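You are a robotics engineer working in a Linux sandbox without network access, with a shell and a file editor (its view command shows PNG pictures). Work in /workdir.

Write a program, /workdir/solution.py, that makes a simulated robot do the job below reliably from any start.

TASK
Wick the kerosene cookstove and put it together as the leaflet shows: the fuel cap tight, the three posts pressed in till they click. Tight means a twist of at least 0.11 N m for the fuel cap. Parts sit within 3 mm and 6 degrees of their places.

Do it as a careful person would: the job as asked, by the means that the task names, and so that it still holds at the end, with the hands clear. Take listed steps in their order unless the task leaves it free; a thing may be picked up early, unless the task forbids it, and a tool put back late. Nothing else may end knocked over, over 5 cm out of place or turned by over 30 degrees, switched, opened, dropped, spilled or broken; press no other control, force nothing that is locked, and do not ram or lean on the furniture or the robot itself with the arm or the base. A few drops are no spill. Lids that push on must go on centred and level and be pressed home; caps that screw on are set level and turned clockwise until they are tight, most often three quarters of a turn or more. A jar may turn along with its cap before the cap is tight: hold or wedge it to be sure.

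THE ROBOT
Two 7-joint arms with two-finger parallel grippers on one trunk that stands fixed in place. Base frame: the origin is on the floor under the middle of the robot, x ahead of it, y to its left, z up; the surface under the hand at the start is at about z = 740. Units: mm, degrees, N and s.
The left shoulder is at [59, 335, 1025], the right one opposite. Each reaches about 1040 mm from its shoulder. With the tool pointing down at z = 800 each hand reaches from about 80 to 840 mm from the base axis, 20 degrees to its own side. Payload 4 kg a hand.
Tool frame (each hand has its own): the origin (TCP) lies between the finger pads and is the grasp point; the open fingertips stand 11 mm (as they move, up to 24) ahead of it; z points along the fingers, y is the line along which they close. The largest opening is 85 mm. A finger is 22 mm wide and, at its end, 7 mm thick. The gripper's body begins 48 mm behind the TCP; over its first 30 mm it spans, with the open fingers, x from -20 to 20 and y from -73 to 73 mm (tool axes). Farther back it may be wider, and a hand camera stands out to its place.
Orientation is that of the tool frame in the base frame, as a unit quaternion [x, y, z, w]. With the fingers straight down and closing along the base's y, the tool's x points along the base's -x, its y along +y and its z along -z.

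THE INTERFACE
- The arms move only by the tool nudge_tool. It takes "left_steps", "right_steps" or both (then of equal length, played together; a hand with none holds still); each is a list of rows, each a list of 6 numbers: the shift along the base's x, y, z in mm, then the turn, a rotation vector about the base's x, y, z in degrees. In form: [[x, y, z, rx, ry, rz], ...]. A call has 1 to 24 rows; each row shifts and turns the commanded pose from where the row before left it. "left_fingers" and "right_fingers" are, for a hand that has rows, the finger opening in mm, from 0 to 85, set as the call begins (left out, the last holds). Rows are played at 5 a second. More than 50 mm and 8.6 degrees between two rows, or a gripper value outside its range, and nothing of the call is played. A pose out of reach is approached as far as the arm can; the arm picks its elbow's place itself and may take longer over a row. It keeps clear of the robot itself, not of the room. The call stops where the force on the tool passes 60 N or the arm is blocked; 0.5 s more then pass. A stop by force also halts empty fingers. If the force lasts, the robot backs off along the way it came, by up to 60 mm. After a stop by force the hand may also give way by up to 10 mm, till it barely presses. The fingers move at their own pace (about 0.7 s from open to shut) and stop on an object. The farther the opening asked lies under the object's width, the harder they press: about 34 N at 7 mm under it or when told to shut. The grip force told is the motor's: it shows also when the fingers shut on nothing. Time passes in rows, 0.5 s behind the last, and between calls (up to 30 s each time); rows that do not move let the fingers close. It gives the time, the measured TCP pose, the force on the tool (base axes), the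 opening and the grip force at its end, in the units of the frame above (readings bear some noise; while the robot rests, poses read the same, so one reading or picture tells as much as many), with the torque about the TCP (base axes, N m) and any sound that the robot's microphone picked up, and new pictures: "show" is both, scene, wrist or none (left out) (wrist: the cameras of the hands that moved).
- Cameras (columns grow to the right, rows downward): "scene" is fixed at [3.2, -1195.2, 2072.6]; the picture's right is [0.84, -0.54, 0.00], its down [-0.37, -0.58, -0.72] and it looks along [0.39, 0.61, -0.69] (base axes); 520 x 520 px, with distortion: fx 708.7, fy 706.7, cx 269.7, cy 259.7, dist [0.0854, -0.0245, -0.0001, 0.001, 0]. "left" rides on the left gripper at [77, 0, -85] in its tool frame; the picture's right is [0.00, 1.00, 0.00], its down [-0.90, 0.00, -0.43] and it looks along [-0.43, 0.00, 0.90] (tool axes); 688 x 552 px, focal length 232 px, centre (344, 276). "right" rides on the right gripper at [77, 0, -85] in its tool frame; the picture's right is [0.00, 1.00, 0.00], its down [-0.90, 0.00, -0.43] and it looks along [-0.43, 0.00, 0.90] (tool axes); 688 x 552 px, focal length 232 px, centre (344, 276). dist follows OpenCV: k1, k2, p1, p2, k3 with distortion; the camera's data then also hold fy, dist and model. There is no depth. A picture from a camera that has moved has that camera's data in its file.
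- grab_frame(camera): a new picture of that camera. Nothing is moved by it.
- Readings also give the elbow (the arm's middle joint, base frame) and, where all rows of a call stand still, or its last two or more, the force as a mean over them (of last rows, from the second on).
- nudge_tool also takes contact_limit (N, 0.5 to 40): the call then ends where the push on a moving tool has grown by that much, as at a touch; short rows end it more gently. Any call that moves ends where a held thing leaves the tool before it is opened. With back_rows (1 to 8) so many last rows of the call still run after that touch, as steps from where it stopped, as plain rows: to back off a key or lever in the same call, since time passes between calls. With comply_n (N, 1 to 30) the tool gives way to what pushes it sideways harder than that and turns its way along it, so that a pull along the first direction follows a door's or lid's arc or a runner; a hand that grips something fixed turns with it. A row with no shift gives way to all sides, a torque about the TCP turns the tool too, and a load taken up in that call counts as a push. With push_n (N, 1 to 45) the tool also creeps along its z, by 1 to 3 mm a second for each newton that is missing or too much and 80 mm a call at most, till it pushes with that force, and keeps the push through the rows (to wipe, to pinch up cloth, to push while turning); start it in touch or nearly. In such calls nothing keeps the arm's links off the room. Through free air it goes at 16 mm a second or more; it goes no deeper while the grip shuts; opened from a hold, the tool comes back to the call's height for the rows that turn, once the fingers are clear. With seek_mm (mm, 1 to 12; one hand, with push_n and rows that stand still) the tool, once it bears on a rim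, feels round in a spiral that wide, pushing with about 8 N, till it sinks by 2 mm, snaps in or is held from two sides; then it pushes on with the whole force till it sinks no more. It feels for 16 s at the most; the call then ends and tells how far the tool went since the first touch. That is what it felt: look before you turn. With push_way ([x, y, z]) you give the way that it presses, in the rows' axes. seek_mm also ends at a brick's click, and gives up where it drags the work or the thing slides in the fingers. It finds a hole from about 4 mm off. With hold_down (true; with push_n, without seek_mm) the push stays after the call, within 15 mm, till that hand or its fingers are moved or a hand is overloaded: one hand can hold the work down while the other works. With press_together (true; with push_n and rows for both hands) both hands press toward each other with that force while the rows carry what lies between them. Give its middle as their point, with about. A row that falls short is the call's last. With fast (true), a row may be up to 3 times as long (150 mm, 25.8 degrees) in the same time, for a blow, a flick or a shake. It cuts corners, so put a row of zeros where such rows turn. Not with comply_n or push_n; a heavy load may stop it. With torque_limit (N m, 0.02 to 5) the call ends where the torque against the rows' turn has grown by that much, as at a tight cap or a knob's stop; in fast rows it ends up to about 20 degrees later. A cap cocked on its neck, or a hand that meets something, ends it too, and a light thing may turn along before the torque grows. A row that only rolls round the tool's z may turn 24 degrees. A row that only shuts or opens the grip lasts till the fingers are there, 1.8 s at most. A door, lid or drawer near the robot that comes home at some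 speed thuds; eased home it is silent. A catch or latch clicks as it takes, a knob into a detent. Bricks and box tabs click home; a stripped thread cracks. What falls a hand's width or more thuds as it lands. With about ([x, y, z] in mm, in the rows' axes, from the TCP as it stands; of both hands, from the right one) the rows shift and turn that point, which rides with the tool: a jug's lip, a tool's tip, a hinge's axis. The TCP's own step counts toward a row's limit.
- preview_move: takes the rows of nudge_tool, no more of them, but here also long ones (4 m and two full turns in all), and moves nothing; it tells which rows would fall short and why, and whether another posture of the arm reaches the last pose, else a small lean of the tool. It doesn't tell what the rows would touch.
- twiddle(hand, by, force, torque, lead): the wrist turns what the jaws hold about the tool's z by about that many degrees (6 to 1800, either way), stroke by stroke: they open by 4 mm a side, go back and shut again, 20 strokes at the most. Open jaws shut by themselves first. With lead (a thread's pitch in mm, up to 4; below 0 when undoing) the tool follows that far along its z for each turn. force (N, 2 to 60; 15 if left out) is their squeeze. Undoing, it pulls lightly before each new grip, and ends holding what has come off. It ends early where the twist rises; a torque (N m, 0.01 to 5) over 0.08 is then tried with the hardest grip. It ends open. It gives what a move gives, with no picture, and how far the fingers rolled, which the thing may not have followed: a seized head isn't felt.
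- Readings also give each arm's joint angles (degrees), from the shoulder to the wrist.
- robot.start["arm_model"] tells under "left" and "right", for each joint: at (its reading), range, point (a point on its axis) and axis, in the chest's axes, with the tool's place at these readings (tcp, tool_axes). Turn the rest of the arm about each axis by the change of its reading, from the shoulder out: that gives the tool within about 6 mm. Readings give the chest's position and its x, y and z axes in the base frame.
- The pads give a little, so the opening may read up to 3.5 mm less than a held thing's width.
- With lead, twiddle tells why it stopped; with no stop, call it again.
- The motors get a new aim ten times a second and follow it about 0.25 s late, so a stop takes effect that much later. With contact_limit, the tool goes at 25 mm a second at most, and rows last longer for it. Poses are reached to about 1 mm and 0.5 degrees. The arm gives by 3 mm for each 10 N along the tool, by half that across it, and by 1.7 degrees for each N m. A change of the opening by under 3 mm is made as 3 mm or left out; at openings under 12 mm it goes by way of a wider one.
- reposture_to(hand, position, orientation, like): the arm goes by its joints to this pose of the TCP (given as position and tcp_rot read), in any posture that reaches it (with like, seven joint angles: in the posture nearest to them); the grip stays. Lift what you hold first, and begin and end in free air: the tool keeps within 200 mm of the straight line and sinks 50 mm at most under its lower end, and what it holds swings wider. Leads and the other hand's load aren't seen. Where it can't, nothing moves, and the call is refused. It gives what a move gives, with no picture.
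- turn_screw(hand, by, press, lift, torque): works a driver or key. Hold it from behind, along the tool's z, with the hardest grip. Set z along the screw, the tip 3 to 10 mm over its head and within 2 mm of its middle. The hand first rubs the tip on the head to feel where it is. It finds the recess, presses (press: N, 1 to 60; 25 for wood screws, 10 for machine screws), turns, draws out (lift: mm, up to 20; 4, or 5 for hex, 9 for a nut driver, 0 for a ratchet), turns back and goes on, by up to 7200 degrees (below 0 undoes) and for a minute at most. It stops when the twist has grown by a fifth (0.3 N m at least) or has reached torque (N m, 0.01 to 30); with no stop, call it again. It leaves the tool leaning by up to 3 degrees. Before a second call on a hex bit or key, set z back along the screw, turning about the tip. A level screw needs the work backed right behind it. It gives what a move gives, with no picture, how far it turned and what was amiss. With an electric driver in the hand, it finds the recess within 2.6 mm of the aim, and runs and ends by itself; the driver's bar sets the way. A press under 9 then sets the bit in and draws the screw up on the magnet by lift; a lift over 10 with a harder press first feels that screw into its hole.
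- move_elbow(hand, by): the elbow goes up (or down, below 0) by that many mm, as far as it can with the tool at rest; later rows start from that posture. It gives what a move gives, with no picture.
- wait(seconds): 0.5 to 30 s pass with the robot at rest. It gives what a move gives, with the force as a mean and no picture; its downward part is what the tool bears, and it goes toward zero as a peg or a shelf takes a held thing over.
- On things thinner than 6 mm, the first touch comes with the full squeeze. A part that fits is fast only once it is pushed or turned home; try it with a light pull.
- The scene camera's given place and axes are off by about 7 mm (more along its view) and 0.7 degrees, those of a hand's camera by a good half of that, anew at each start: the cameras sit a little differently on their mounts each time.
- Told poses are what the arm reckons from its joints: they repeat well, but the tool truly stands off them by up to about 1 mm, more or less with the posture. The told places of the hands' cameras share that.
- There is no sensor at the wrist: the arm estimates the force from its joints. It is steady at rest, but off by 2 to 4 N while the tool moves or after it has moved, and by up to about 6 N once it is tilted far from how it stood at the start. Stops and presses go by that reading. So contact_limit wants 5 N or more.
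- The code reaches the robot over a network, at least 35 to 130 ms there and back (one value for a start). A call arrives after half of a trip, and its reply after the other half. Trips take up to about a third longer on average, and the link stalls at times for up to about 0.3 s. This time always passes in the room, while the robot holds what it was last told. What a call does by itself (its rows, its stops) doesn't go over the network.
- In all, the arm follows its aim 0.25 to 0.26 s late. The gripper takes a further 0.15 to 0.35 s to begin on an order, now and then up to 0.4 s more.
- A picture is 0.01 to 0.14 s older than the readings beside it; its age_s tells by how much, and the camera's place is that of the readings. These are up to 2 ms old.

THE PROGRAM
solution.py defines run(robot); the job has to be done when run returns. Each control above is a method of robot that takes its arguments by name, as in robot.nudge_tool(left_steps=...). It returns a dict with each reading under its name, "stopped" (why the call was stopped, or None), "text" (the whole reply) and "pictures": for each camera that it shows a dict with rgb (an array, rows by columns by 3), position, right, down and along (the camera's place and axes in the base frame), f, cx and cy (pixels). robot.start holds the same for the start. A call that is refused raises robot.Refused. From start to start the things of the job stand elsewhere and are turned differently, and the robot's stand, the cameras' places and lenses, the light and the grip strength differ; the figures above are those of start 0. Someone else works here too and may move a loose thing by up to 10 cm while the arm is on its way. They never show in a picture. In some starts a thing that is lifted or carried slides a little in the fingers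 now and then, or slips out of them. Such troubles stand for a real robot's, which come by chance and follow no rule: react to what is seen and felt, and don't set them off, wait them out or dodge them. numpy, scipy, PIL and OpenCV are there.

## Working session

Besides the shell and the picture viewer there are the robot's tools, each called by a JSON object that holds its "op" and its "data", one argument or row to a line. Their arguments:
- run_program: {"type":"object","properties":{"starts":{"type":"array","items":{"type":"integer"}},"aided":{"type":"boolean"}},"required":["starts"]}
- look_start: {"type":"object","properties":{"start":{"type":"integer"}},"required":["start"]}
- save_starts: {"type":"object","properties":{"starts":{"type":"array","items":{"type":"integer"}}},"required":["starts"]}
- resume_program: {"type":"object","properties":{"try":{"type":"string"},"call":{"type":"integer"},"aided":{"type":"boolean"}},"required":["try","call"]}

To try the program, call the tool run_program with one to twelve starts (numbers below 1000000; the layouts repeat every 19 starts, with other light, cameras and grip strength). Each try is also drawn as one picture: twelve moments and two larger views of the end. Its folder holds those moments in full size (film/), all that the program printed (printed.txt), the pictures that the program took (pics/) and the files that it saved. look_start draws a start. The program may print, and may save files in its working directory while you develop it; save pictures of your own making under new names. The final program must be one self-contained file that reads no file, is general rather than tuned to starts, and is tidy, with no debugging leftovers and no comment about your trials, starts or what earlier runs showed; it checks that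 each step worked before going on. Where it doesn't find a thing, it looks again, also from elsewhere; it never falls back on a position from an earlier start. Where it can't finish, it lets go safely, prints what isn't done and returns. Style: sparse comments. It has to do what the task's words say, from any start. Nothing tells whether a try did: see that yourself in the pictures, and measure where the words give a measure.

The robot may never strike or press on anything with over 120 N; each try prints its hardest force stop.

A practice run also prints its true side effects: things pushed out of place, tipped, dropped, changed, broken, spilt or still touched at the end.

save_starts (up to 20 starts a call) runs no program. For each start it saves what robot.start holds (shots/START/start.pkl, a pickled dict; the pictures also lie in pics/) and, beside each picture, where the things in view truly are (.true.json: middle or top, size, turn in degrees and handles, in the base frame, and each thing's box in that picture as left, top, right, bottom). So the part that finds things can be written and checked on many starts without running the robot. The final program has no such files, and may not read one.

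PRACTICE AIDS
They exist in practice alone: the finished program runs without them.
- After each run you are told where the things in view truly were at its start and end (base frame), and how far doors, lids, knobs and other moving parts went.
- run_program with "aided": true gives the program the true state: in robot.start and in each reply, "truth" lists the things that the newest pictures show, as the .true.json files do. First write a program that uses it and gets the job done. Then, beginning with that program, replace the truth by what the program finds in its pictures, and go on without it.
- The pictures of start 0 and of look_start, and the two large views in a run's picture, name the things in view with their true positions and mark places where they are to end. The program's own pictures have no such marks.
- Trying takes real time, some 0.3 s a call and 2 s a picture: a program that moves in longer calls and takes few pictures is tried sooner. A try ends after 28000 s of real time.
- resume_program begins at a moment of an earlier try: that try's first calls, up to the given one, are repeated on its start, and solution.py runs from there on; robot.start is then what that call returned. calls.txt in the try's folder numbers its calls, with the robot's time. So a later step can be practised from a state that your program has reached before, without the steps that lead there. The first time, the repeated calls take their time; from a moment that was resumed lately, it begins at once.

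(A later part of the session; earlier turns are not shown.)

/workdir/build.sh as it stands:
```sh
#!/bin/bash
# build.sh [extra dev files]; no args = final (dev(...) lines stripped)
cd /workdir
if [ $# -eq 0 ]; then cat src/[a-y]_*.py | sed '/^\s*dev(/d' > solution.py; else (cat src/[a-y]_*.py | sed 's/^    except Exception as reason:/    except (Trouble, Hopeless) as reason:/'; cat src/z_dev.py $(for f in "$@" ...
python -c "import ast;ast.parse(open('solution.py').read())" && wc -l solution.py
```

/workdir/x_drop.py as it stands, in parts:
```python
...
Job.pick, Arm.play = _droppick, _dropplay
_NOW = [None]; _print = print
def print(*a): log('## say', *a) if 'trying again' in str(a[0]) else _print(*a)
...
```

{"op": "run_program", "data": {
  "starts": [2,5,7,8,15,17],
  "aided": true
}}

```text
start 2: the program crashed; ended at 5 s after 1 calls; force stops 0; side effects: none; picture: runs/031_start2/film.png
truly, at the start (base frame, mm): cotton wick middle [645.0, 155.0, 781.0], turned -90.0 degrees; cotton wick middle [645.0, 203.0, 781.0], turned -90.0 degrees; cotton wick middle [645.0, 251.0, 781.0], turned -90.0 degrees; cotton wick middle [645.0, 299.0, 781.0], turned -90.0 degrees; cotton wick middle [597.0, 155.0, 781.0], turned -90.0 degrees; cotton wick middle [597.0, 203.0, 781.0], turned -90.0 degrees; cotton wick middle [597.0, 251.0, 781.0], turned -90.0 degrees; cotton wick middle [597.0, 299.0, 781.0], turned -90.0 degrees; narrow flame sleeve middle [650.0, -405.0, 787.0], turned -9.0 degrees; flame spreader middle [710.0, -280.0, 764.0], turned -90.0 degrees; wide flame sleeve middle [869.0, -345.0, 793.0], turned -70.0 degrees; burner casing middle [828.0, -205.0, 799.0], turned -90.0 degrees; pot ring middle [785.0, 250.0, 764.0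], turned -90.0 degrees; fuel cap middle [515.0, -315.0, 749.0], turned -11.0 degrees; stove post middle [615.0, -170.0, 820.0], turned -90.0 degrees; stove post middle [615.0, -230.0, 820.0], turned -90.0 degrees
truly, at the end (base frame, mm): cotton wick middle [645.0, 155.0, 781.0], turned -90.0 degrees; cotton wick middle [645.0, 203.0, 781.0], turned -90.0 degrees; cotton wick middle [645.0, 251.0, 781.0], turned -90.0 degrees; cotton wick middle [645.0, 299.0, 781.0], turned -90.0 degrees; cotton wick middle [597.0, 155.0, 781.0], turned -90.0 degrees; cotton wick middle [597.0, 203.0, 781.0], turned -90.0 degrees; cotton wick middle [597.0, 251.0, 781.0], turned -90.0 degrees; cotton wick middle [597.0, 299.0, 781.0], turned -90.0 degrees; narrow flame sleeve middle [650.0, -405.0, 787.0], turned -9.0 degrees; flame spreader middle [710.0, -280.0, 764.0], turned -90.0 degrees; wide flame sleeve middle [869.0, -345.0, 793.0], turned -70.0 degrees; burner casing middle [828.0, -205.0, 799.0], turned -90.0 degrees; pot ring middle [785.0, 250.0, 764.0], turned -90.0 degrees; fuel cap middle [515.0, -315.0, 749.0], turned -11.0 degrees; stove post middle [615.0, -170.0, 820.0], turned -90.0 degrees; stove post middle [615.0, -230.0, 820.0], turned -90.0 degrees
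Traceback (most recent call last):
  File "solution.py", line 1805, in run
    job = Job(robot); job.survey()
                      ~~~~~~~~~~^^
  File "solution.py", line 1340, in survey
    self.arms[1].fly(parking("right", middle), 0)
    ~~~~~~~~~~~~~~~~^^^^^^^^^^^^^^^^^^^^^^^^^^^^^
  File "solution.py", line 886, in fly
    if self.is_backward or not self.glide(goal, ceiling, fingers):
                               ~~~~~~~~~~^^^^^^^^^^^^^^^^^^^^^^^^
  File "solution.py", line 857, in glide
    self.follow(*(self.aloft(pose, ceiling) for pose in self.arc(goal)), fingers=fingers)
    ~~~~~~~~~~~^^^^^^^^^^^^^^^^^^^^^^^^^^^^^^^^^^^^^^^^^^^^^^^^^^^^^^^^^^^^^^^^^^^^^^^^^^
  File "solution.py", line 814, in follow
    return self.play(rows, **options)
           ~~~~~~~~~^^^^^^^^^^^^^^^^^
  File "solution.py", line 1800, in _dropplay
    return _play(self, rows, fingers, **options)
  File "solution.py", line 788, in play
    stopped = self.rig.call("nudge_tool", **{f"{self.side}_steps": chunk.tolist()}, **options)["stopped"]
              ~~~~~~~~~~~~~^^^^^^^^^^^^^^^^^^^^^^^^^^^^^^^^^^^^^^^^^^^^^^^^^^^^^^^^^^^^^^^^^^^
  File "solution.py", line 1770, in _devcall
    log(self.n, name[:5], h[0], len(a.get(h + '_steps', [])), opts or '', 't', r.get('time'), f'({time.time() - t:.1f})', r.get(h + '_position'), 'F', r.get(h + '_ft_force'), 'T', r.get(h + '_ft_torque'), 'o', r.get(h + '_opening'), 'q', [int(x) for x in r.get(h + '_joint angles', [])], extra or '')
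    ~~~^^^^^^^^^^^^^^^^^^^^^^^^^^^^^^^^^^^^^^^^^^^^^^^^^^^^^^^^^^^^^^^^^^^^^^^^^^^^^^^^^^^^^^^^^^^^^^^^^^^^^^^^^^^^^^^^^^^^^^^^^^^^^^^^^^^^^^^^^^^^^^^^^^^^^^^^^^^^^^^^^^^^^^^^^^^^^^^^^^^^^^^^^^^^^^^^^^^^^^^^^^^^^^^^^^^^^^^^^^^^^^^^^^^^^^^^^^^^^^^^^^^^^^^^^^^^^^^^^^^^^^^^^^^^^^^^^^^^^^^^^^^^^^^^^^^^^
  File "solution.py", line 1763, in log
    with open('log.txt', 'a') as f: print(*a, file=f)
                                    ~~~~~^^^^^^^^^^^^
TypeError: print() got an unexpected keyword argument 'file'

start 5: the program crashed; ended at 5 s after 1 calls; force stops 0; side effects: none; picture: runs/031_start5/film.png
truly, at the start (base frame, mm): cotton wick middle [595.0, 255.0, 781.0], turned -90.0 degrees; cotton wick middle [595.0, 303.0, 781.0], turned -90.0 degrees; cotton wick middle [595.0, 351.0, 781.0], turned -90.0 degrees; cotton wick middle [595.0, 399.0, 781.0], turned -90.0 degrees; cotton wick middle [547.0, 255.0, 781.0], turned -90.0 degrees; cotton wick middle [547.0, 303.0, 781.0], turned -90.0 degrees; cotton wick middle [547.0, 351.0, 781.0], turned -90.0 degrees; cotton wick middle [547.0, 399.0, 781.0], turned -90.0 degrees; narrow flame sleeve middle [461.0, -85.0, 767.0], turned -86.0 degrees; flame spreader middle [570.0, -319.0, 761.0], turned 137.0 degrees; wide flame sleeve middle [803.0, -283.0, 793.0], turned 159.0 degrees; burner casing middle [778.0, -105.0, 799.0], turned -90.0 degrees; pot ring middle [722.0, 361.0, 764.0], turned 89.0 degrees; fuel cap middle [683.0, -156.0, 761.0], turned 132.0 degrees; stove post middle [565.0, -70.0, 820.0], turned -90.0 degrees; stove post middle [565.0, -130.0, 820.0], turned -90.0 degrees
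truly, at the end (base frame, mm): cotton wick middle [595.0, 255.0, 781.0], turned -90.0 degrees; cotton wick middle [595.0, 303.0, 781.0], turned -90.0 degrees; cotton wick middle [595.0, 351.0, 781.0], turned -90.0 degrees; cotton wick middle [595.0, 399.0, 781.0], turned -90.0 degrees; cotton wick middle [547.0, 255.0, 781.0], turned -90.0 degrees; cotton wick middle [547.0, 303.0, 781.0], turned -90.0 degrees; cotton wick middle [547.0, 351.0, 781.0], turned -90.0 degrees; cotton wick middle [547.0, 399.0, 781.0], turned -90.0 degrees; narrow flame sleeve middle [461.0, -85.0, 767.0], turned -86.0 degrees; flame spreader middle [570.0, -319.0, 761.0], turned 137.0 degrees; wide flame sleeve middle [803.0, -283.0, 793.0], turned 159.0 degrees; burner casing middle [778.0, -105.0, 799.0], turned -90.0 degrees; pot ring middle [722.0, 361.0, 764.0], turned 89.0 degrees; fuel cap middle [683.0, -156.0, 761.0], turned 132.0 degrees; stove post middle [565.0, -70.0, 820.0], turned -90.0 degrees; stove post middle [565.0, -130.0, 820.0], turned -90.0 degrees
Traceback (most recent call last):
  File "solution.py", line 1805, in run
    job = Job(robot); job.survey()
                      ~~~~~~~~~~^^
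  File "solution.py", line 1340, in survey
    self.arms[1].fly(parking("right", middle), 0)
    ~~~~~~~~~~~~~~~~^^^^^^^^^^^^^^^^^^^^^^^^^^^^^
  File "solution.py", line 886, in fly
    if self.is_backward or not self.glide(goal, ceiling, fingers):
                               ~~~~~~~~~~^^^^^^^^^^^^^^^^^^^^^^^^
  File "solution.py", line 857, in glide
    self.follow(*(self.aloft(pose, ceiling) for pose in self.arc(goal)), fingers=fingers)
    ~~~~~~~~~~~^^^^^^^^^^^^^^^^^^^^^^^^^^^^^^^^^^^^^^^^^^^^^^^^^^^^^^^^^^^^^^^^^^^^^^^^^^
  File "solution.py", line 814, in follow
    return self.play(rows, **options)
           ~~~~~~~~~^^^^^^^^^^^^^^^^^
  File "solution.py", line 1800, in _dropplay
    return _play(self, rows, fingers, **options)
  File "solution.py", line 788, in play
    stopped = self.rig.call("nudge_tool", **{f"{self.side}_steps": chunk.tolist()}, **options)["stopped"]
              ~~~~~~~~~~~~~^^^^^^^^^^^^^^^^^^^^^^^^^^^^^^^^^^^^^^^^^^^^^^^^^^^^^^^^^^^^^^^^^^^
  File "solution.py", line 1770, in _devcall
    log(self.n, name[:5], h[0], len(a.get(h + '_steps', [])), opts or '', 't', r.get('time'), f'({time.time() - t:.1f})', r.get(h + '_position'), 'F', r.get(h + '_ft_force'), 'T', r.get(h + '_ft_torque'), 'o', r.get(h + '_opening'), 'q', [int(x) for x in r.get(h + '_joint angles', [])], extra or '')
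    ~~~^^^^^^^^^^^^^^^^^^^^^^^^^^^^^^^^^^^^^^^^^^^^^^^^^^^^^^^^^^^^^^^^^^^^^^^^^^^^^^^^^^^^^^^^^^^^^^^^^^^^^^^^^^^^^^^^^^^^^^^^^^^^^^^^^^^^^^^^^^^^^^^^^^^^^^^^^^^^^^^^^^^^^^^^^^^^^^^^^^^^^^^^^^^^^^^^^^^^^^^^^^^^^^^^^^^^^^^^^^^^^^^^^^^^^^^^^^^^^^^^^^^^^^^^^^^^^^^^^^^^^^^^^^^^^^^^^^^^^^^^^^^^^^^^^^^^^
  File "solution.py", line 1763, in log
    with open('log.txt', 'a') as f: print(*a, file=f)
                                    ~~~~~^^^^^^^^^^^^
TypeError: print() got an unexpected keyword argument 'file'

start 7: the program crashed; ended at 5 s after 1 calls; force stops 0; side effects: none; picture: runs/031_start7/film.png
truly, at the start (base frame, mm): cotton wick middle [545.0, 155.0, 781.0], turned -90.0 degrees; cotton wick middle [545.0, 203.0, 781.0], turned -90.0 degrees; cotton wick middle [545.0, 251.0, 781.0], turned -90.0 degrees; cotton wick middle [545.0, 299.0, 781.0], turned -90.0 degrees; cotton wick middle [497.0, 155.0, 781.0], turned -90.0 degrees; cotton wick middle [497.0, 203.0, 781.0], turned -90.0 degrees; cotton wick middle [497.0, 251.0, 781.0], turned -90.0 degrees; cotton wick middle [497.0, 299.0, 781.0], turned -90.0 degrees; narrow flame sleeve middle [612.0, -374.0, 787.0], turned -3.0 degrees; flame spreader middle [488.0, -367.0, 764.0], turned -42.0 degrees; wide flame sleeve middle [772.0, -357.0, 793.0], turned -115.0 degrees; burner casing middle [728.0, -205.0, 799.0], turned -90.0 degrees; pot ring middle [730.0, 318.0, 764.0], turned 87.0 degrees; fuel cap middle [459.0, -193.0, 756.0], turned -178.0 degrees; stove post middle [515.0, -170.0, 820.0], turned -90.0 degrees; stove post middle [515.0, -230.0, 820.0], turned -90.0 degrees
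truly, at the end (base frame, mm): cotton wick middle [545.0, 155.0, 781.0], turned -90.0 degrees; cotton wick middle [545.0, 203.0, 781.0], turned -90.0 degrees; cotton wick middle [545.0, 251.0, 781.0], turned -90.0 degrees; cotton wick middle [545.0, 299.0, 781.0], turned -90.0 degrees; cotton wick middle [497.0, 155.0, 781.0], turned -90.0 degrees; cotton wick middle [497.0, 203.0, 781.0], turned -90.0 degrees; cotton wick middle [497.0, 251.0, 781.0], turned -90.0 degrees; cotton wick middle [497.0, 299.0, 781.0], turned -90.0 degrees; narrow flame sleeve middle [612.0, -374.0, 787.0], turned -3.0 degrees; flame spreader middle [488.0, -367.0, 764.0], turned -42.0 degrees; wide flame sleeve middle [772.0, -357.0, 793.0], turned -115.0 degrees; burner casing middle [728.0, -205.0, 799.0], turned -90.0 degrees; pot ring middle [730.0, 318.0, 764.0], turned 87.0 degrees; fuel cap middle [459.0, -193.0, 756.0], turned -178.0 degrees; stove post middle [515.0, -170.0, 820.0], turned -90.0 degrees; stove post middle [515.0, -230.0, 820.0], turned -90.0 degrees
Traceback (most recent call last):
  File "solution.py", line 1805, in run
    job = Job(robot); job.survey()
                      ~~~~~~~~~~^^
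  File "solution.py", line 1340, in survey
    self.arms[1].fly(parking("right", middle), 0)
    ~~~~~~~~~~~~~~~~^^^^^^^^^^^^^^^^^^^^^^^^^^^^^
  File "solution.py", line 886, in fly
    if self.is_backward or not self.glide(goal, ceiling, fingers):
                               ~~~~~~~~~~^^^^^^^^^^^^^^^^^^^^^^^^
  File "solution.py", line 857, in glide
    self.follow(*(self.aloft(pose, ceiling) for pose in self.arc(goal)), fingers=fingers)
    ~~~~~~~~~~~^^^^^^^^^^^^^^^^^^^^^^^^^^^^^^^^^^^^^^^^^^^^^^^^^^^^^^^^^^^^^^^^^^^^^^^^^^
  File "solution.py", line 814, in follow
    return self.play(rows, **options)
           ~~~~~~~~~^^^^^^^^^^^^^^^^^
  File "solution.py", line 1800, in _dropplay
    return _play(self, rows, fingers, **options)
  File "solution.py", line 788, in play
    stopped = self.rig.call("nudge_tool", **{f"{self.side}_steps": chunk.tolist()}, **options)["stopped"]
              ~~~~~~~~~~~~~^^^^^^^^^^^^^^^^^^^^^^^^^^^^^^^^^^^^^^^^^^^^^^^^^^^^^^^^^^^^^^^^^^^
  File "solution.py", line 1770, in _devcall
    log(self.n, name[:5], h[0], len(a.get(h + '_steps', [])), opts or '', 't', r.get('time'), f'({time.time() - t:.1f})', r.get(h + '_position'), 'F', r.get(h + '_ft_force'), 'T', r.get(h + '_ft_torque'), 'o', r.get(h + '_opening'), 'q', [int(x) for x in r.get(h + '_joint angles', [])], extra or '')
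    ~~~^^^^^^^^^^^^^^^^^^^^^^^^^^^^^^^^^^^^^^^^^^^^^^^^^^^^^^^^^^^^^^^^^^^^^^^^^^^^^^^^^^^^^^^^^^^^^^^^^^^^^^^^^^^^^^^^^^^^^^^^^^^^^^^^^^^^^^^^^^^^^^^^^^^^^^^^^^^^^^^^^^^^^^^^^^^^^^^^^^^^^^^^^^^^^^^^^^^^^^^^^^^^^^^^^^^^^^^^^^^^^^^^^^^^^^^^^^^^^^^^^^^^^^^^^^^^^^^^^^^^^^^^^^^^^^^^^^^^^^^^^^^^^^^^^^^^^
  File "solution.py", line 1763, in log
    with open('log.txt', 'a') as f: print(*a, file=f)
                                    ~~~~~^^^^^^^^^^^^
TypeError: print() got an unexpected keyword argument 'file'

start 8: the program crashed; ended at 6 s after 1 calls; force stops 0; side effects: none; picture: runs/031_start8/film.png
truly, at the start (base frame, mm): cotton wick middle [595.0, 255.0, 781.0], turned -90.0 degrees; cotton wick middle [595.0, 303.0, 781.0], turned -90.0 degrees; cotton wick middle [595.0, 351.0, 781.0], turned -90.0 degrees; cotton wick middle [595.0, 399.0, 781.0], turned -90.0 degrees; cotton wick middle [547.0, 255.0, 781.0], turned -90.0 degrees; cotton wick middle [547.0, 303.0, 781.0], turned -90.0 degrees; cotton wick middle [547.0, 351.0, 781.0], turned -90.0 degrees; cotton wick middle [547.0, 399.0, 781.0], turned -90.0 degrees; narrow flame sleeve middle [499.0, 177.0, 782.0], turned 23.0 degrees; flame spreader middle [543.0, -286.0, 764.0], turned -42.0 degrees; wide flame sleeve middle [799.0, -268.0, 793.0], turned 149.0 degrees; burner casing middle [778.0, -105.0, 799.0], turned -90.0 degrees; pot ring middle [735.0, 350.0, 764.0], turned -90.0 degrees; fuel cap middle [633.0, -211.0, 761.0], turned -25.0 degrees; stove post middle [565.0, -70.0, 820.0], turned -90.0 degrees; stove post middle [565.0, -130.0, 820.0], turned -90.0 degrees
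truly, at the end (base frame, mm): cotton wick middle [595.0, 255.0, 781.0], turned -90.0 degrees; cotton wick middle [595.0, 303.0, 781.0], turned -90.0 degrees; cotton wick middle [595.0, 351.0, 781.0], turned -90.0 degrees; cotton wick middle [595.0, 399.0, 781.0], turned -90.0 degrees; cotton wick middle [547.0, 255.0, 781.0], turned -90.0 degrees; cotton wick middle [547.0, 303.0, 781.0], turned -90.0 degrees; cotton wick middle [547.0, 351.0, 781.0], turned -90.0 degrees; cotton wick middle [547.0, 399.0, 781.0], turned -90.0 degrees; narrow flame sleeve middle [499.0, 177.0, 782.0], turned 23.0 degrees; flame spreader middle [543.0, -286.0, 764.0], turned -42.0 degrees; wide flame sleeve middle [799.0, -268.0, 793.0], turned 149.0 degrees; burner casing middle [778.0, -105.0, 799.0], turned -90.0 degrees; pot ring middle [735.0, 350.0, 764.0], turned -90.0 degrees; fuel cap middle [633.0, -211.0, 761.0], turned -25.0 degrees; stove post middle [565.0, -70.0, 820.0], turned -90.0 degrees; stove post middle [565.0, -130.0, 820.0], turned -90.0 degrees
Traceback (most recent call last):
  File "solution.py", line 1805, in run
    job = Job(robot); job.survey()
                      ~~~~~~~~~~^^
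  File "solution.py", line 1340, in survey
    self.arms[1].fly(parking("right", middle), 0)
    ~~~~~~~~~~~~~~~~^^^^^^^^^^^^^^^^^^^^^^^^^^^^^
  File "solution.py", line 886, in fly
    if self.is_backward or not self.glide(goal, ceiling, fingers):
                               ~~~~~~~~~~^^^^^^^^^^^^^^^^^^^^^^^^
  File "solution.py", line 857, in glide
    self.follow(*(self.aloft(pose, ceiling) for pose in self.arc(goal)), fingers=fingers)
    ~~~~~~~~~~~^^^^^^^^^^^^^^^^^^^^^^^^^^^^^^^^^^^^^^^^^^^^^^^^^^^^^^^^^^^^^^^^^^^^^^^^^^
  File "solution.py", line 814, in follow
    return self.play(rows, **options)
           ~~~~~~~~~^^^^^^^^^^^^^^^^^
  File "solution.py", line 1800, in _dropplay
    return _play(self, rows, fingers, **options)
  File "solution.py", line 788, in play
    stopped = self.rig.call("nudge_tool", **{f"{self.side}_steps": chunk.tolist()}, **options)["stopped"]
              ~~~~~~~~~~~~~^^^^^^^^^^^^^^^^^^^^^^^^^^^^^^^^^^^^^^^^^^^^^^^^^^^^^^^^^^^^^^^^^^^
  File "solution.py", line 1770, in _devcall
    log(self.n, name[:5], h[0], len(a.get(h + '_steps', [])), opts or '', 't', r.get('time'), f'({time.time() - t:.1f})', r.get(h + '_position'), 'F', r.get(h + '_ft_force'), 'T', r.get(h + '_ft_torque'), 'o', r.get(h + '_opening'), 'q', [int(x) for x in r.get(h + '_joint angles', [])], extra or '')
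    ~~~^^^^^^^^^^^^^^^^^^^^^^^^^^^^^^^^^^^^^^^^^^^^^^^^^^^^^^^^^^^^^^^^^^^^^^^^^^^^^^^^^^^^^^^^^^^^^^^^^^^^^^^^^^^^^^^^^^^^^^^^^^^^^^^^^^^^^^^^^^^^^^^^^^^^^^^^^^^^^^^^^^^^^^^^^^^^^^^^^^^^^^^^^^^^^^^^^^^^^^^^^^^^^^^^^^^^^^^^^^^^^^^^^^^^^^^^^^^^^^^^^^^^^^^^^^^^^^^^^^^^^^^^^^^^^^^^^^^^^^^^^^^^^^^^^^^^^
  File "solution.py", line 1763, in log
    with open('log.txt', 'a') as f: print(*a, file=f)
                                    ~~~~~^^^^^^^^^^^^
TypeError: print() got an unexpected keyword argument 'file'

start 15: the program crashed; ended at 5 s after 1 calls; force stops 0; side effects: none; picture: runs/031_start15/film.png
truly, at the start (base frame, mm): cotton wick middle [645.0, 205.0, 781.0], turned -90.0 degrees; cotton wick middle [645.0, 253.0, 781.0], turned -90.0 degrees; cotton wick middle [645.0, 301.0, 781.0], turned -90.0 degrees; cotton wick middle [645.0, 349.0, 781.0], turned -90.0 degrees; cotton wick middle [597.0, 205.0, 781.0], turned -90.0 degrees; cotton wick middle [597.0, 253.0, 781.0], turned -90.0 degrees; cotton wick middle [597.0, 301.0, 781.0], turned -90.0 degrees; cotton wick middle [597.0, 349.0, 781.0], turned -90.0 degrees; narrow flame sleeve middle [715.0, -140.0, 787.0], turned -90.0 degrees; flame spreader middle [899.0, -308.0, 761.0], turned 119.0 degrees; wide flame sleeve middle [718.0, -379.0, 790.0], turned -171.0 degrees; burner casing middle [828.0, -155.0, 799.0], turned -90.0 degrees; pot ring middle [785.0, 300.0, 764.0], turned -90.0 degrees; fuel cap middle [593.0, -337.0, 761.0], turned -149.0 degrees; stove post middle [615.0, -120.0, 820.0], turned -90.0 degrees; stove post middle [615.0, -180.0, 820.0], turned -90.0 degrees
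truly, at the end (base frame, mm): cotton wick middle [645.0, 205.0, 781.0], turned -90.0 degrees; cotton wick middle [645.0, 253.0, 781.0], turned -90.0 degrees; cotton wick middle [645.0, 301.0, 781.0], turned -90.0 degrees; cotton wick middle [645.0, 349.0, 781.0], turned -90.0 degrees; cotton wick middle [597.0, 205.0, 781.0], turned -90.0 degrees; cotton wick middle [597.0, 253.0, 781.0], turned -90.0 degrees; cotton wick middle [597.0, 301.0, 781.0], turned -90.0 degrees; cotton wick middle [597.0, 349.0, 781.0], turned -90.0 degrees; narrow flame sleeve middle [715.0, -140.0, 787.0], turned -90.0 degrees; flame spreader middle [899.0, -308.0, 761.0], turned 119.0 degrees; wide flame sleeve middle [718.0, -379.0, 790.0], turned -171.0 degrees; burner casing middle [828.0, -155.0, 799.0], turned -90.0 degrees; pot ring middle [785.0, 300.0, 764.0], turned -90.0 degrees; fuel cap middle [593.0, -337.0, 761.0], turned -149.0 degrees; stove post middle [615.0, -120.0, 820.0], turned -90.0 degrees; stove post middle [615.0, -180.0, 820.0], turned -90.0 degrees
Traceback (most recent call last):
  File "solution.py", line 1805, in run
    job = Job(robot); job.survey()
                      ~~~~~~~~~~^^
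  File "solution.py", line 1340, in survey
    self.arms[1].fly(parking("right", middle), 0)
    ~~~~~~~~~~~~~~~~^^^^^^^^^^^^^^^^^^^^^^^^^^^^^
  File "solution.py", line 886, in fly
    if self.is_backward or not self.glide(goal, ceiling, fingers):
                               ~~~~~~~~~~^^^^^^^^^^^^^^^^^^^^^^^^
  File "solution.py", line 857, in glide
    self.follow(*(self.aloft(pose, ceiling) for pose in self.arc(goal)), fingers=fingers)
    ~~~~~~~~~~~^^^^^^^^^^^^^^^^^^^^^^^^^^^^^^^^^^^^^^^^^^^^^^^^^^^^^^^^^^^^^^^^^^^^^^^^^^
  File "solution.py", line 814, in follow
    return self.play(rows, **options)
           ~~~~~~~~~^^^^^^^^^^^^^^^^^
  File "solution.py", line 1800, in _dropplay
    return _play(self, rows, fingers, **options)
  File "solution.py", line 788, in play
    stopped = self.rig.call("nudge_tool", **{f"{self.side}_steps": chunk.tolist()}, **options)["stopped"]
              ~~~~~~~~~~~~~^^^^^^^^^^^^^^^^^^^^^^^^^^^^^^^^^^^^^^^^^^^^^^^^^^^^^^^^^^^^^^^^^^^
  File "solution.py", line 1770, in _devcall
    log(self.n, name[:5], h[0], len(a.get(h + '_steps', [])), opts or '', 't', r.get('time'), f'({time.time() - t:.1f})', r.get(h + '_position'), 'F', r.get(h + '_ft_force'), 'T', r.get(h + '_ft_torque'), 'o', r.get(h + '_opening'), 'q', [int(x) for x in r.get(h + '_joint angles', [])], extra or '')
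    ~~~^^^^^^^^^^^^^^^^^^^^^^^^^^^^^^^^^^^^^^^^^^^^^^^^^^^^^^^^^^^^^^^^^^^^^^^^^^^^^^^^^^^^^^^^^^^^^^^^^^^^^^^^^^^^^^^^^^^^^^^^^^^^^^^^^^^^^^^^^^^^^^^^^^^^^^^^^^^^^^^^^^^^^^^^^^^^^^^^^^^^^^^^^^^^^^^^^^^^^^^^^^^^^^^^^^^^^^^^^^^^^^^^^^^^^^^^^^^^^^^^^^^^^^^^^^^^^^^^^^^^^^^^^^^^^^^^^^^^^^^^^^^^^^^^^^^^^
  File "solution.py", line 1763, in log
    with open('log.txt', 'a') as f: print(*a, file=f)
                                    ~~~~~^^^^^^^^^^^^
TypeError: print() got an unexpected keyword argument 'file'

start 17: the program crashed; ended at 6 s after 1 calls; force stops 0; side effects: none; picture: runs/031_start17/film.png
truly, at the start (base frame, mm): cotton wick middle [645.0, 155.0, 781.0], turned -90.0 degrees; cotton wick middle [645.0, 203.0, 781.0], turned -90.0 degrees; cotton wick middle [645.0, 251.0, 781.0], turned -90.0 degrees; cotton wick middle [645.0, 299.0, 781.0], turned -90.0 degrees; cotton wick middle [597.0, 155.0, 781.0], turned -90.0 degrees; cotton wick middle [597.0, 203.0, 781.0], turned -90.0 degrees; cotton wick middle [597.0, 251.0, 781.0], turned -90.0 degrees; cotton wick middle [597.0, 299.0, 781.0], turned -90.0 degrees; narrow flame sleeve middle [673.0, -256.0, 787.0], turned -128.0 degrees; flame spreader middle [556.0, -338.0, 760.0], turned -92.0 degrees; wide flame sleeve middle [659.0, -424.0, 791.0], turned -104.0 degrees; burner casing middle [828.0, -205.0, 799.0], turned -90.0 degrees; pot ring middle [785.0, 250.0, 764.0], turned -90.0 degrees; fuel cap middle [575.0, -218.0, 761.0], turned -91.0 degrees; stove post middle [615.0, -170.0, 820.0], turned -90.0 degrees; stove post middle [615.0, -230.0, 820.0], turned -90.0 degrees
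truly, at the end (base frame, mm): cotton wick middle [645.0, 155.0, 781.0], turned -90.0 degrees; cotton wick middle [645.0, 203.0, 781.0], turned -90.0 degrees; cotton wick middle [645.0, 251.0, 781.0], turned -90.0 degrees; cotton wick middle [645.0, 299.0, 781.0], turned -90.0 degrees; cotton wick middle [597.0, 155.0, 781.0], turned -90.0 degrees; cotton wick middle [597.0, 203.0, 781.0], turned -90.0 degrees; cotton wick middle [597.0, 251.0, 781.0], turned -90.0 degrees; cotton wick middle [597.0, 299.0, 781.0], turned -90.0 degrees; narrow flame sleeve middle [673.0, -256.0, 787.0], turned -128.0 degrees; flame spreader middle [556.0, -338.0, 760.0], turned -92.0 degrees; wide flame sleeve middle [659.0, -424.0, 791.0], turned -104.0 degrees; burner casing middle [828.0, -205.0, 799.0], turned -90.0 degrees; pot ring middle [785.0, 250.0, 764.0], turned -90.0 degrees; fuel cap middle [575.0, -218.0, 761.0], turned -91.0 degrees; stove post middle [615.0, -170.0, 820.0], turned -90.0 degrees; stove post middle [615.0, -230.0, 820.0], turned -90.0 degrees
Traceback (most recent call last):
  File "solution.py", line 1805, in run
    job = Job(robot); job.survey()
                      ~~~~~~~~~~^^
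  File "solution.py", line 1340, in survey
    self.arms[1].fly(parking("right", middle), 0)
    ~~~~~~~~~~~~~~~~^^^^^^^^^^^^^^^^^^^^^^^^^^^^^
  File "solution.py", line 886, in fly
    if self.is_backward or not self.glide(goal, ceiling, fingers):
                               ~~~~~~~~~~^^^^^^^^^^^^^^^^^^^^^^^^
  File "solution.py", line 857, in glide
    self.follow(*(self.aloft(pose, ceiling) for pose in self.arc(goal)), fingers=fingers)
    ~~~~~~~~~~~^^^^^^^^^^^^^^^^^^^^^^^^^^^^^^^^^^^^^^^^^^^^^^^^^^^^^^^^^^^^^^^^^^^^^^^^^^
  File "solution.py", line 814, in follow
    return self.play(rows, **options)
           ~~~~~~~~~^^^^^^^^^^^^^^^^^
  File "solution.py", line 1800, in _dropplay
    return _play(self, rows, fingers, **options)
  File "solution.py", line 788, in play
    stopped = self.rig.call("nudge_tool", **{f"{self.side}_steps": chunk.tolist()}, **options)["stopped"]
              ~~~~~~~~~~~~~^^^^^^^^^^^^^^^^^^^^^^^^^^^^^^^^^^^^^^^^^^^^^^^^^^^^^^^^^^^^^^^^^^^
  File "solution.py", line 1770, in _devcall
    log(self.n, name[:5], h[0], len(a.get(h + '_steps', [])), opts or '', 't', r.get('time'), f'({time.time() - t:.1f})', r.get(h + '_position'), 'F', r.get(h + '_ft_force'), 'T', r.get(h + '_ft_torque'), 'o', r.get(h + '_opening'), 'q', [int(x) for x in r.get(h + '_joint angles', [])], extra or '')
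    ~~~^^^^^^^^^^^^^^^^^^^^^^^^^^^^^^^^^^^^^^^^^^^^^^^^^^^^^^^^^^^^^^^^^^^^^^^^^^^^^^^^^^^^^^^^^^^^^^^^^^^^^^^^^^^^^^^^^^^^^^^^^^^^^^^^^^^^^^^^^^^^^^^^^^^^^^^^^^^^^^^^^^^^^^^^^^^^^^^^^^^^^^^^^^^^^^^^^^^^^^^^^^^^^^^^^^^^^^^^^^^^^^^^^^^^^^^^^^^^^^^^^^^^^^^^^^^^^^^^^^^^^^^^^^^^^^^^^^^^^^^^^^^^^^^^^^^^^
  File "solution.py", line 1763, in log
    with open('log.txt', 'a') as f: print(*a, file=f)
                                    ~~~~~^^^^^^^^^^^^
TypeError: print() got an unexpected keyword argument 'file'
```

```bash
cd /workdir && sed -i 's/^_NOW = \[None\]; _print = print/_NOW = [None]/; /^def print(/d' x_drop.py && ./build.sh x_drop.py && rm -rf runs/031_*/pics
```

```text
1812 solution.py
```

{"op": "run_program", "data": {
  "starts": [2,5,7,8,15,17],
  "aided": true
}}

```text
start 2: the program ran to its end; ended at 2643 s after 1029 calls; force stops 0; side effects: none; picture: runs/032_start2/film.png
truly, at the start (base frame, mm): cotton wick middle [645.0, 155.0, 781.0], turned -90.0 degrees; cotton wick middle [645.0, 203.0, 781.0], turned -90.0 degrees; cotton wick middle [645.0, 251.0, 781.0], turned -90.0 degrees; cotton wick middle [645.0, 299.0, 781.0], turned -90.0 degrees; cotton wick middle [597.0, 155.0, 781.0], turned -90.0 degrees; cotton wick middle [597.0, 203.0, 781.0], turned -90.0 degrees; cotton wick middle [597.0, 251.0, 781.0], turned -90.0 degrees; cotton wick middle [597.0, 299.0, 781.0], turned -90.0 degrees; narrow flame sleeve middle [650.0, -405.0, 787.0], turned -9.0 degrees; flame spreader middle [710.0, -280.0, 764.0], turned -90.0 degrees; wide flame sleeve middle [869.0, -345.0, 793.0], turned -70.0 degrees; burner casing middle [828.0, -205.0, 799.0], turned -90.0 degrees; pot ring middle [785.0, 250.0, 764.0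], turned -90.0 degrees; fuel cap middle [515.0, -315.0, 749.0], turned -11.0 degrees; stove post middle [615.0, -170.0, 820.0], turned -90.0 degrees; stove post middle [615.0, -230.0, 820.0], turned -90.0 degrees
truly, at the end (base frame, mm): cotton wick middle [645.0, 155.0, 781.0], turned -90.0 degrees; cotton wick middle [645.0, 203.0, 781.0], turned -90.0 degrees; cotton wick middle [645.0, 251.0, 781.0], turned -90.0 degrees; cotton wick middle [645.0, 299.0, 781.0], turned -90.0 degrees; cotton wick middle [597.0, 155.0, 781.0], turned -90.0 degrees; cotton wick middle [597.0, 203.0, 781.0], turned -90.0 degrees; cotton wick middle [597.0, 251.0, 781.0], turned -90.0 degrees; cotton wick middle [597.0, 299.0, 781.0], turned -90.0 degrees; narrow flame sleeve middle [725.0, -10.0, 877.0], turned -18.0 degrees; flame spreader middle [725.0, -10.0, 917.0], turned -135.0 degrees; wide flame sleeve middle [725.0, -9.0, 883.0], turned -26.0 degrees; burner casing middle [729.0, -4.0, 892.0], turned -98.0 degrees; pot ring middle [785.0, 250.0, 764.0], turned -90.0 degrees; fuel cap middle [635.0, -10.0, 834.0], turned 60.0 degrees; stove post middle [684.0, 62.0, 881.0], turned -33.0 degrees; stove post middle [862.0, -107.0, 759.0], turned 29.0 degrees
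the narrow flame sleeve slipped out of the hand; trying again
the wide flame sleeve slipped out of the hand; trying again
the stove post slipped out of the hand; trying again
the stove post slipped out of the hand; trying again
the stove post is out of reach; trying again
the stove post is not where it was; trying again
the stove post is out of reach; trying again
the stove post is not where it was; trying again
the stove post is out of reach; trying again
the stove post is out of reach; trying again
the stove post is not where it was; trying again
the stove post is out of reach; trying again
the stove post is not where it was; trying again
the stove post is out of reach; trying again
the stove post is out of reach; trying again
the stove post is out of reach; trying again
the stove post is not where it was; trying again
the stove post is not where it was; trying again
the stove post is out of reach; trying again
the stove post is out of reach; trying again
HOPELESS the stove post is not to be found

start 5: the program ran to its end; ended at 717 s after 442 calls; force stops 0; side effects: ks post0 was dropped, not set down; ks case was dropped, not set down; ks outer was dropped, not set down; ks post1 was dropped, not set down; picture: runs/032_start5/film.png
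truly, at the start (base frame, mm): cotton wick middle [595.0, 255.0, 781.0], turned -90.0 degrees; cotton wick middle [595.0, 303.0, 781.0], turned -90.0 degrees; cotton wick middle [595.0, 351.0, 781.0], turned -90.0 degrees; cotton wick middle [595.0, 399.0, 781.0], turned -90.0 degrees; cotton wick middle [547.0, 255.0, 781.0], turned -90.0 degrees; cotton wick middle [547.0, 303.0, 781.0], turned -90.0 degrees; cotton wick middle [547.0, 351.0, 781.0], turned -90.0 degrees; cotton wick middle [547.0, 399.0, 781.0], turned -90.0 degrees; narrow flame sleeve middle [461.0, -85.0, 767.0], turned -86.0 degrees; flame spreader middle [570.0, -319.0, 761.0], turned 137.0 degrees; wide flame sleeve middle [803.0, -283.0, 793.0], turned 159.0 degrees; burner casing middle [778.0, -105.0, 799.0], turned -90.0 degrees; pot ring middle [722.0, 361.0, 764.0], turned 89.0 degrees; fuel cap middle [683.0, -156.0, 761.0], turned 132.0 degrees; stove post middle [565.0, -70.0, 820.0], turned -90.0 degrees; stove post middle [565.0, -130.0, 820.0], turned -90.0 degrees
truly, at the end (base frame, mm): cotton wick middle [595.0, 255.0, 781.0], turned -90.0 degrees; cotton wick middle [595.0, 303.0, 781.0], turned -90.0 degrees; cotton wick middle [595.0, 351.0, 781.0], turned -90.0 degrees; cotton wick middle [595.0, 399.0, 781.0], turned -90.0 degrees; cotton wick middle [547.0, 255.0, 781.0], turned -90.0 degrees; cotton wick middle [547.0, 303.0, 781.0], turned -90.0 degrees; cotton wick middle [547.0, 351.0, 781.0], turned -90.0 degrees; cotton wick middle [547.0, 399.0, 781.0], turned -90.0 degrees; narrow flame sleeve middle [675.0, 89.0, 877.0], turned 45.0 degrees; flame spreader middle [676.0, 90.0, 917.0], turned 76.0 degrees; wide flame sleeve middle [675.0, 89.0, 883.0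], turned -131.0 degrees; burner casing middle [675.0, 89.0, 889.0], turned -11.0 degrees; pot ring middle [676.0, 90.0, 949.0], turned 30.0 degrees; fuel cap middle [585.0, 90.0, 834.0], turned -67.0 degrees; stove post middle [634.0, 18.0, 881.0], turned 93.0 degrees; stove post middle [758.0, 90.0, 881.0], turned -48.0 degrees
the fuel cap slipped out of the hand; trying again
the flame spreader slipped out of the hand; trying again
the wide flame sleeve slipped out of the hand; trying again
the burner casing slipped out of the hand; trying again
the stove post slipped out of the hand; trying again
the stove post slipped out of the hand; trying again
the pot ring slipped out of the hand; trying again

start 7: the program ran to its end; ended at 832 s after 492 calls; force stops 0; side effects: ks outer was dropped, not set down; ks post0 was dropped, not set down; ks ring was dropped, not set down; ks top was dropped, not set down; ks inner was dropped, not set down; ks post1 was dropped, not set down; picture: runs/032_start7/film.png
truly, at the start (base frame, mm): cotton wick middle [545.0, 155.0, 781.0], turned -90.0 degrees; cotton wick middle [545.0, 203.0, 781.0], turned -90.0 degrees; cotton wick middle [545.0, 251.0, 781.0], turned -90.0 degrees; cotton wick middle [545.0, 299.0, 781.0], turned -90.0 degrees; cotton wick middle [497.0, 155.0, 781.0], turned -90.0 degrees; cotton wick middle [497.0, 203.0, 781.0], turned -90.0 degrees; cotton wick middle [497.0, 251.0, 781.0], turned -90.0 degrees; cotton wick middle [497.0, 299.0, 781.0], turned -90.0 degrees; narrow flame sleeve middle [612.0, -374.0, 787.0], turned -3.0 degrees; flame spreader middle [488.0, -367.0, 764.0], turned -42.0 degrees; wide flame sleeve middle [772.0, -357.0, 793.0], turned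 -115.0 degrees; burner casing middle [728.0, -205.0, 799.0], turned -90.0 degrees; pot ring middle [730.0, 318.0, 764.0], turned 87.0 degrees; fuel cap middle [459.0, -193.0, 756.0], turned -178.0 degrees; stove post middle [515.0, -170.0, 820.0], turned -90.0 degrees; stove post middle [515.0, -230.0, 820.0], turned -90.0 degrees
truly, at the end (base frame, mm): cotton wick middle [545.0, 155.0, 781.0], turned -90.0 degrees; cotton wick middle [545.0, 203.0, 781.0], turned -90.0 degrees; cotton wick middle [545.0, 251.0, 781.0], turned -90.0 degrees; cotton wick middle [545.0, 299.0, 781.0], turned -90.0 degrees; cotton wick middle [497.0, 155.0, 781.0], turned -90.0 degrees; cotton wick middle [497.0, 203.0, 781.0], turned -90.0 degrees; cotton wick middle [497.0, 251.0, 781.0], turned -90.0 degrees; cotton wick middle [497.0, 299.0, 781.0], turned -90.0 degrees; narrow flame sleeve middle [625.0, -9.0, 877.0], turned -48.0 degrees; flame spreader middle [625.0, -9.0, 917.0], turned -80.0 degrees; wide flame sleeve middle [625.0, -10.0, 883.0], turned -108.0 degrees; burner casing middle [625.0, -9.0, 889.0], turned -81.0 degrees; pot ring middle [626.0, -10.0, 949.0], turned 30.0 degrees; fuel cap middle [535.0, -10.0, 834.0], turned 10.0 degrees; stove post middle [584.0, -82.0, 881.0], turned 110.0 degrees; stove post middle [708.0, -10.0, 881.0], turned -14.0 degrees
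the fuel cap slipped out of the hand; trying again
the narrow flame sleeve slipped out of the hand; trying again
the flame spreader slipped out of the hand; trying again
the wide flame sleeve slipped out of the hand; trying again
the burner casing slipped out of the hand; trying again
the burner casing slipped out of the hand; trying again
the stove post slipped out of the hand; trying again
the stove post slipped out of the hand; trying again
the pot ring slipped out of the hand; trying again

start 8: the program ran to its end; ended at 1037 s after 529 calls; force stops 0; side effects: ks inner on the floor; picture: runs/032_start8/film.png
truly, at the start (base frame, mm): cotton wick middle [595.0, 255.0, 781.0], turned -90.0 degrees; cotton wick middle [595.0, 303.0, 781.0], turned -90.0 degrees; cotton wick middle [595.0, 351.0, 781.0], turned -90.0 degrees; cotton wick middle [595.0, 399.0, 781.0], turned -90.0 degrees; cotton wick middle [547.0, 255.0, 781.0], turned -90.0 degrees; cotton wick middle [547.0, 303.0, 781.0], turned -90.0 degrees; cotton wick middle [547.0, 351.0, 781.0], turned -90.0 degrees; cotton wick middle [547.0, 399.0, 781.0], turned -90.0 degrees; narrow flame sleeve middle [499.0, 177.0, 782.0], turned 23.0 degrees; flame spreader middle [543.0, -286.0, 764.0], turned -42.0 degrees; wide flame sleeve middle [799.0, -268.0, 793.0], turned 149.0 degrees; burner casing middle [778.0, -105.0, 799.0], turned -90.0 degrees; pot ring middle [735.0, 350.0, 764.0], turned -90.0 degrees; fuel cap middle [633.0, -211.0, 761.0], turned -25.0 degrees; stove post middle [565.0, -70.0, 820.0], turned -90.0 degrees; stove post middle [565.0, -130.0, 820.0], turned -90.0 degrees
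truly, at the end (base frame, mm): cotton wick middle [595.0, 255.0, 781.0], turned -90.0 degrees; cotton wick middle [595.0, 303.0, 781.0], turned -90.0 degrees; cotton wick middle [595.0, 351.0, 781.0], turned -90.0 degrees; cotton wick middle [595.0, 399.0, 781.0], turned -90.0 degrees; cotton wick middle [547.0, 255.0, 781.0], turned -90.0 degrees; cotton wick middle [547.0, 303.0, 781.0], turned -90.0 degrees; cotton wick middle [547.0, 351.0, 781.0], turned -90.0 degrees; cotton wick middle [547.0, 399.0, 781.0], turned -90.0 degrees; flame spreader middle [543.0, -286.0, 764.0], turned -42.0 degrees; wide flame sleeve middle [799.0, -268.0, 793.0], turned 149.0 degrees; burner casing middle [778.0, -105.0, 799.0], turned -90.0 degrees; pot ring middle [735.0, 350.0, 764.0], turned -90.0 degrees; fuel cap middle [585.0, 90.0, 834.0], turned 95.0 degrees; stove post middle [565.0, -70.0, 820.0], turned -90.0 degrees; stove post middle [565.0, -130.0, 820.0], turned -90.0 degrees; stove post middle [565.0, -190.0, 820.0], turned -90.0 degrees
the fuel cap slipped out of the hand; trying again
the narrow flame sleeve slipped out of the hand; trying again
the narrow flame sleeve is not where it was; trying again
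the narrow flame sleeve is not where it was; trying again
the narrow flame sleeve is not where it was; trying again
the narrow flame sleeve is not where it was; trying again
the narrow flame sleeve is not where it was; trying again
HOPELESS the narrow flame sleeve is not to be found

start 15: the program ran to its end; ended at 2832 s after 1168 calls; force stops 0; side effects: ks outer was dropped, not set down; ks top was dropped, not set down; ks post0 was dropped, not set down; ks case was dropped, not set down; picture: runs/032_start15/film.png
truly, at the start (base frame, mm): cotton wick middle [645.0, 205.0, 781.0], turned -90.0 degrees; cotton wick middle [645.0, 253.0, 781.0], turned -90.0 degrees; cotton wick middle [645.0, 301.0, 781.0], turned -90.0 degrees; cotton wick middle [645.0, 349.0, 781.0], turned -90.0 degrees; cotton wick middle [597.0, 205.0, 781.0], turned -90.0 degrees; cotton wick middle [597.0, 253.0, 781.0], turned -90.0 degrees; cotton wick middle [597.0, 301.0, 781.0], turned -90.0 degrees; cotton wick middle [597.0, 349.0, 781.0], turned -90.0 degrees; narrow flame sleeve middle [715.0, -140.0, 787.0], turned -90.0 degrees; flame spreader middle [899.0, -308.0, 761.0], turned 119.0 degrees; wide flame sleeve middle [718.0, -379.0, 790.0], turned -171.0 degrees; burner casing middle [828.0, -155.0, 799.0], turned -90.0 degrees; pot ring middle [785.0, 300.0, 764.0], turned -90.0 degrees; fuel cap middle [593.0, -337.0, 761.0], turned -149.0 degrees; stove post middle [615.0, -120.0, 820.0], turned -90.0 degrees; stove post middle [615.0, -180.0, 820.0], turned -90.0 degrees
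truly, at the end (base frame, mm): cotton wick middle [645.0, 205.0, 781.0], turned -90.0 degrees; cotton wick middle [645.0, 253.0, 781.0], turned -90.0 degrees; cotton wick middle [645.0, 301.0, 781.0], turned -90.0 degrees; cotton wick middle [645.0, 349.0, 781.0], turned -90.0 degrees; cotton wick middle [597.0, 205.0, 781.0], turned -90.0 degrees; cotton wick middle [597.0, 253.0, 781.0], turned -90.0 degrees; cotton wick middle [597.0, 301.0, 781.0], turned -90.0 degrees; cotton wick middle [597.0, 349.0, 781.0], turned -90.0 degrees; narrow flame sleeve middle [725.0, 40.0, 877.0], turned -31.0 degrees; flame spreader middle [834.0, -276.0, 766.0], turned -68.0 degrees; wide flame sleeve middle [724.0, 41.0, 883.0], turned -96.0 degrees; burner casing middle [851.0, -158.0, 809.0], turned -154.0 degrees; pot ring middle [785.0, 300.0, 764.0], turned -90.0 degrees; fuel cap middle [634.0, 41.0, 846.0], turned 49.0 degrees; stove post middle [854.0, -8.0, 793.0], turned 157.0 degrees; stove post middle [808.0, 40.0, 881.0], turned -63.0 degrees
the fuel cap slipped out of the hand; trying again
HOPELESS the fuel cap does not screw down tight
the flame spreader slipped out of the hand; trying again
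the flame spreader is out of reach; trying again
the flame spreader is out of reach; trying again
the flame spreader is out of reach; trying again
the flame spreader is not where it was; trying again
HOPELESS the flame spreader is not to be found
the wide flame sleeve slipped out of the hand; trying again
the burner casing slipped out of the hand; trying again
the burner casing is out of reach; trying again
the burner casing is out of reach; trying again
HOPELESS the burner casing is not to be found
the stove post slipped out of the hand; trying again
the stove post slipped out of the hand; trying again
the stove post is not where it was; trying again
the stove post is out of reach; trying again
the stove post is out of reach; trying again
the stove post is not where it was; trying again
the stove post is not where it was; trying again
the stove post is out of reach; trying again
the stove post is out of reach; trying again
the stove post is out of reach; trying again
HOPELESS the stove post is not to be found

start 17: the program ran to its end; ended at 1371 s after 907 calls; force stops 0; side effects: ks post0 was dropped, not set down; ks top was dropped, not set down; ks outer was dropped, not set down; ks case was dropped, not set down; picture: runs/032_start17/film.png
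truly, at the start (base frame, mm): cotton wick middle [645.0, 155.0, 781.0], turned -90.0 degrees; cotton wick middle [645.0, 203.0, 781.0], turned -90.0 degrees; cotton wick middle [645.0, 251.0, 781.0], turned -90.0 degrees; cotton wick middle [645.0, 299.0, 781.0], turned -90.0 degrees; cotton wick middle [597.0, 155.0, 781.0], turned -90.0 degrees; cotton wick middle [597.0, 203.0, 781.0], turned -90.0 degrees; cotton wick middle [597.0, 251.0, 781.0], turned -90.0 degrees; cotton wick middle [597.0, 299.0, 781.0], turned -90.0 degrees; narrow flame sleeve middle [673.0, -256.0, 787.0], turned -128.0 degrees; flame spreader middle [556.0, -338.0, 760.0], turned -92.0 degrees; wide flame sleeve middle [659.0, -424.0, 791.0], turned -104.0 degrees; burner casing middle [828.0, -205.0, 799.0], turned -90.0 degrees; pot ring middle [785.0, 250.0, 764.0], turned -90.0 degrees; fuel cap middle [575.0, -218.0, 761.0], turned -91.0 degrees; stove post middle [615.0, -170.0, 820.0], turned -90.0 degrees; stove post middle [615.0, -230.0, 820.0], turned -90.0 degrees
truly, at the end (base frame, mm): cotton wick middle [645.0, 155.0, 781.0], turned -90.0 degrees; cotton wick middle [645.0, 203.0, 781.0], turned -90.0 degrees; cotton wick middle [645.0, 251.0, 781.0], turned -90.0 degrees; cotton wick middle [645.0, 299.0, 781.0], turned -90.0 degrees; cotton wick middle [597.0, 155.0, 781.0], turned -90.0 degrees; cotton wick middle [597.0, 203.0, 781.0], turned -90.0 degrees; cotton wick middle [597.0, 251.0, 781.0], turned -90.0 degrees; cotton wick middle [597.0, 299.0, 781.0], turned -90.0 degrees; flame spreader middle [726.0, -10.0, 917.0], turned 35.0 degrees; wide flame sleeve middle [725.0, -9.0, 883.0], turned -7.0 degrees; burner casing middle [725.0, -9.0, 889.0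], turned -2.0 degrees; pot ring middle [725.0, -9.0, 949.0], turned -90.0 degrees; fuel cap middle [635.0, -10.0, 846.0], turned -71.0 degrees; stove post middle [808.0, -10.0, 881.0], turned -103.0 degrees; stove post middle [684.0, 62.0, 881.0], turned -146.0 degrees; stove post middle [684.0, -82.0, 881.0], turned -24.0 degrees
the fuel cap slipped out of the hand; trying again
the fuel cap does not sit in its place; trying again
the fuel cap does not go in; trying again
the fuel cap does not go in; trying again
the fuel cap does not go in; trying again
HOPELESS the fuel cap does not screw down tight
the flame spreader slipped out of the hand; trying again
the wide flame sleeve slipped out of the hand; trying again
the burner casing slipped out of the hand; trying again
the stove post slipped out of the hand; trying again
the stove post slipped out of the hand; trying again
the pot ring slipped out of the hand; trying again
```

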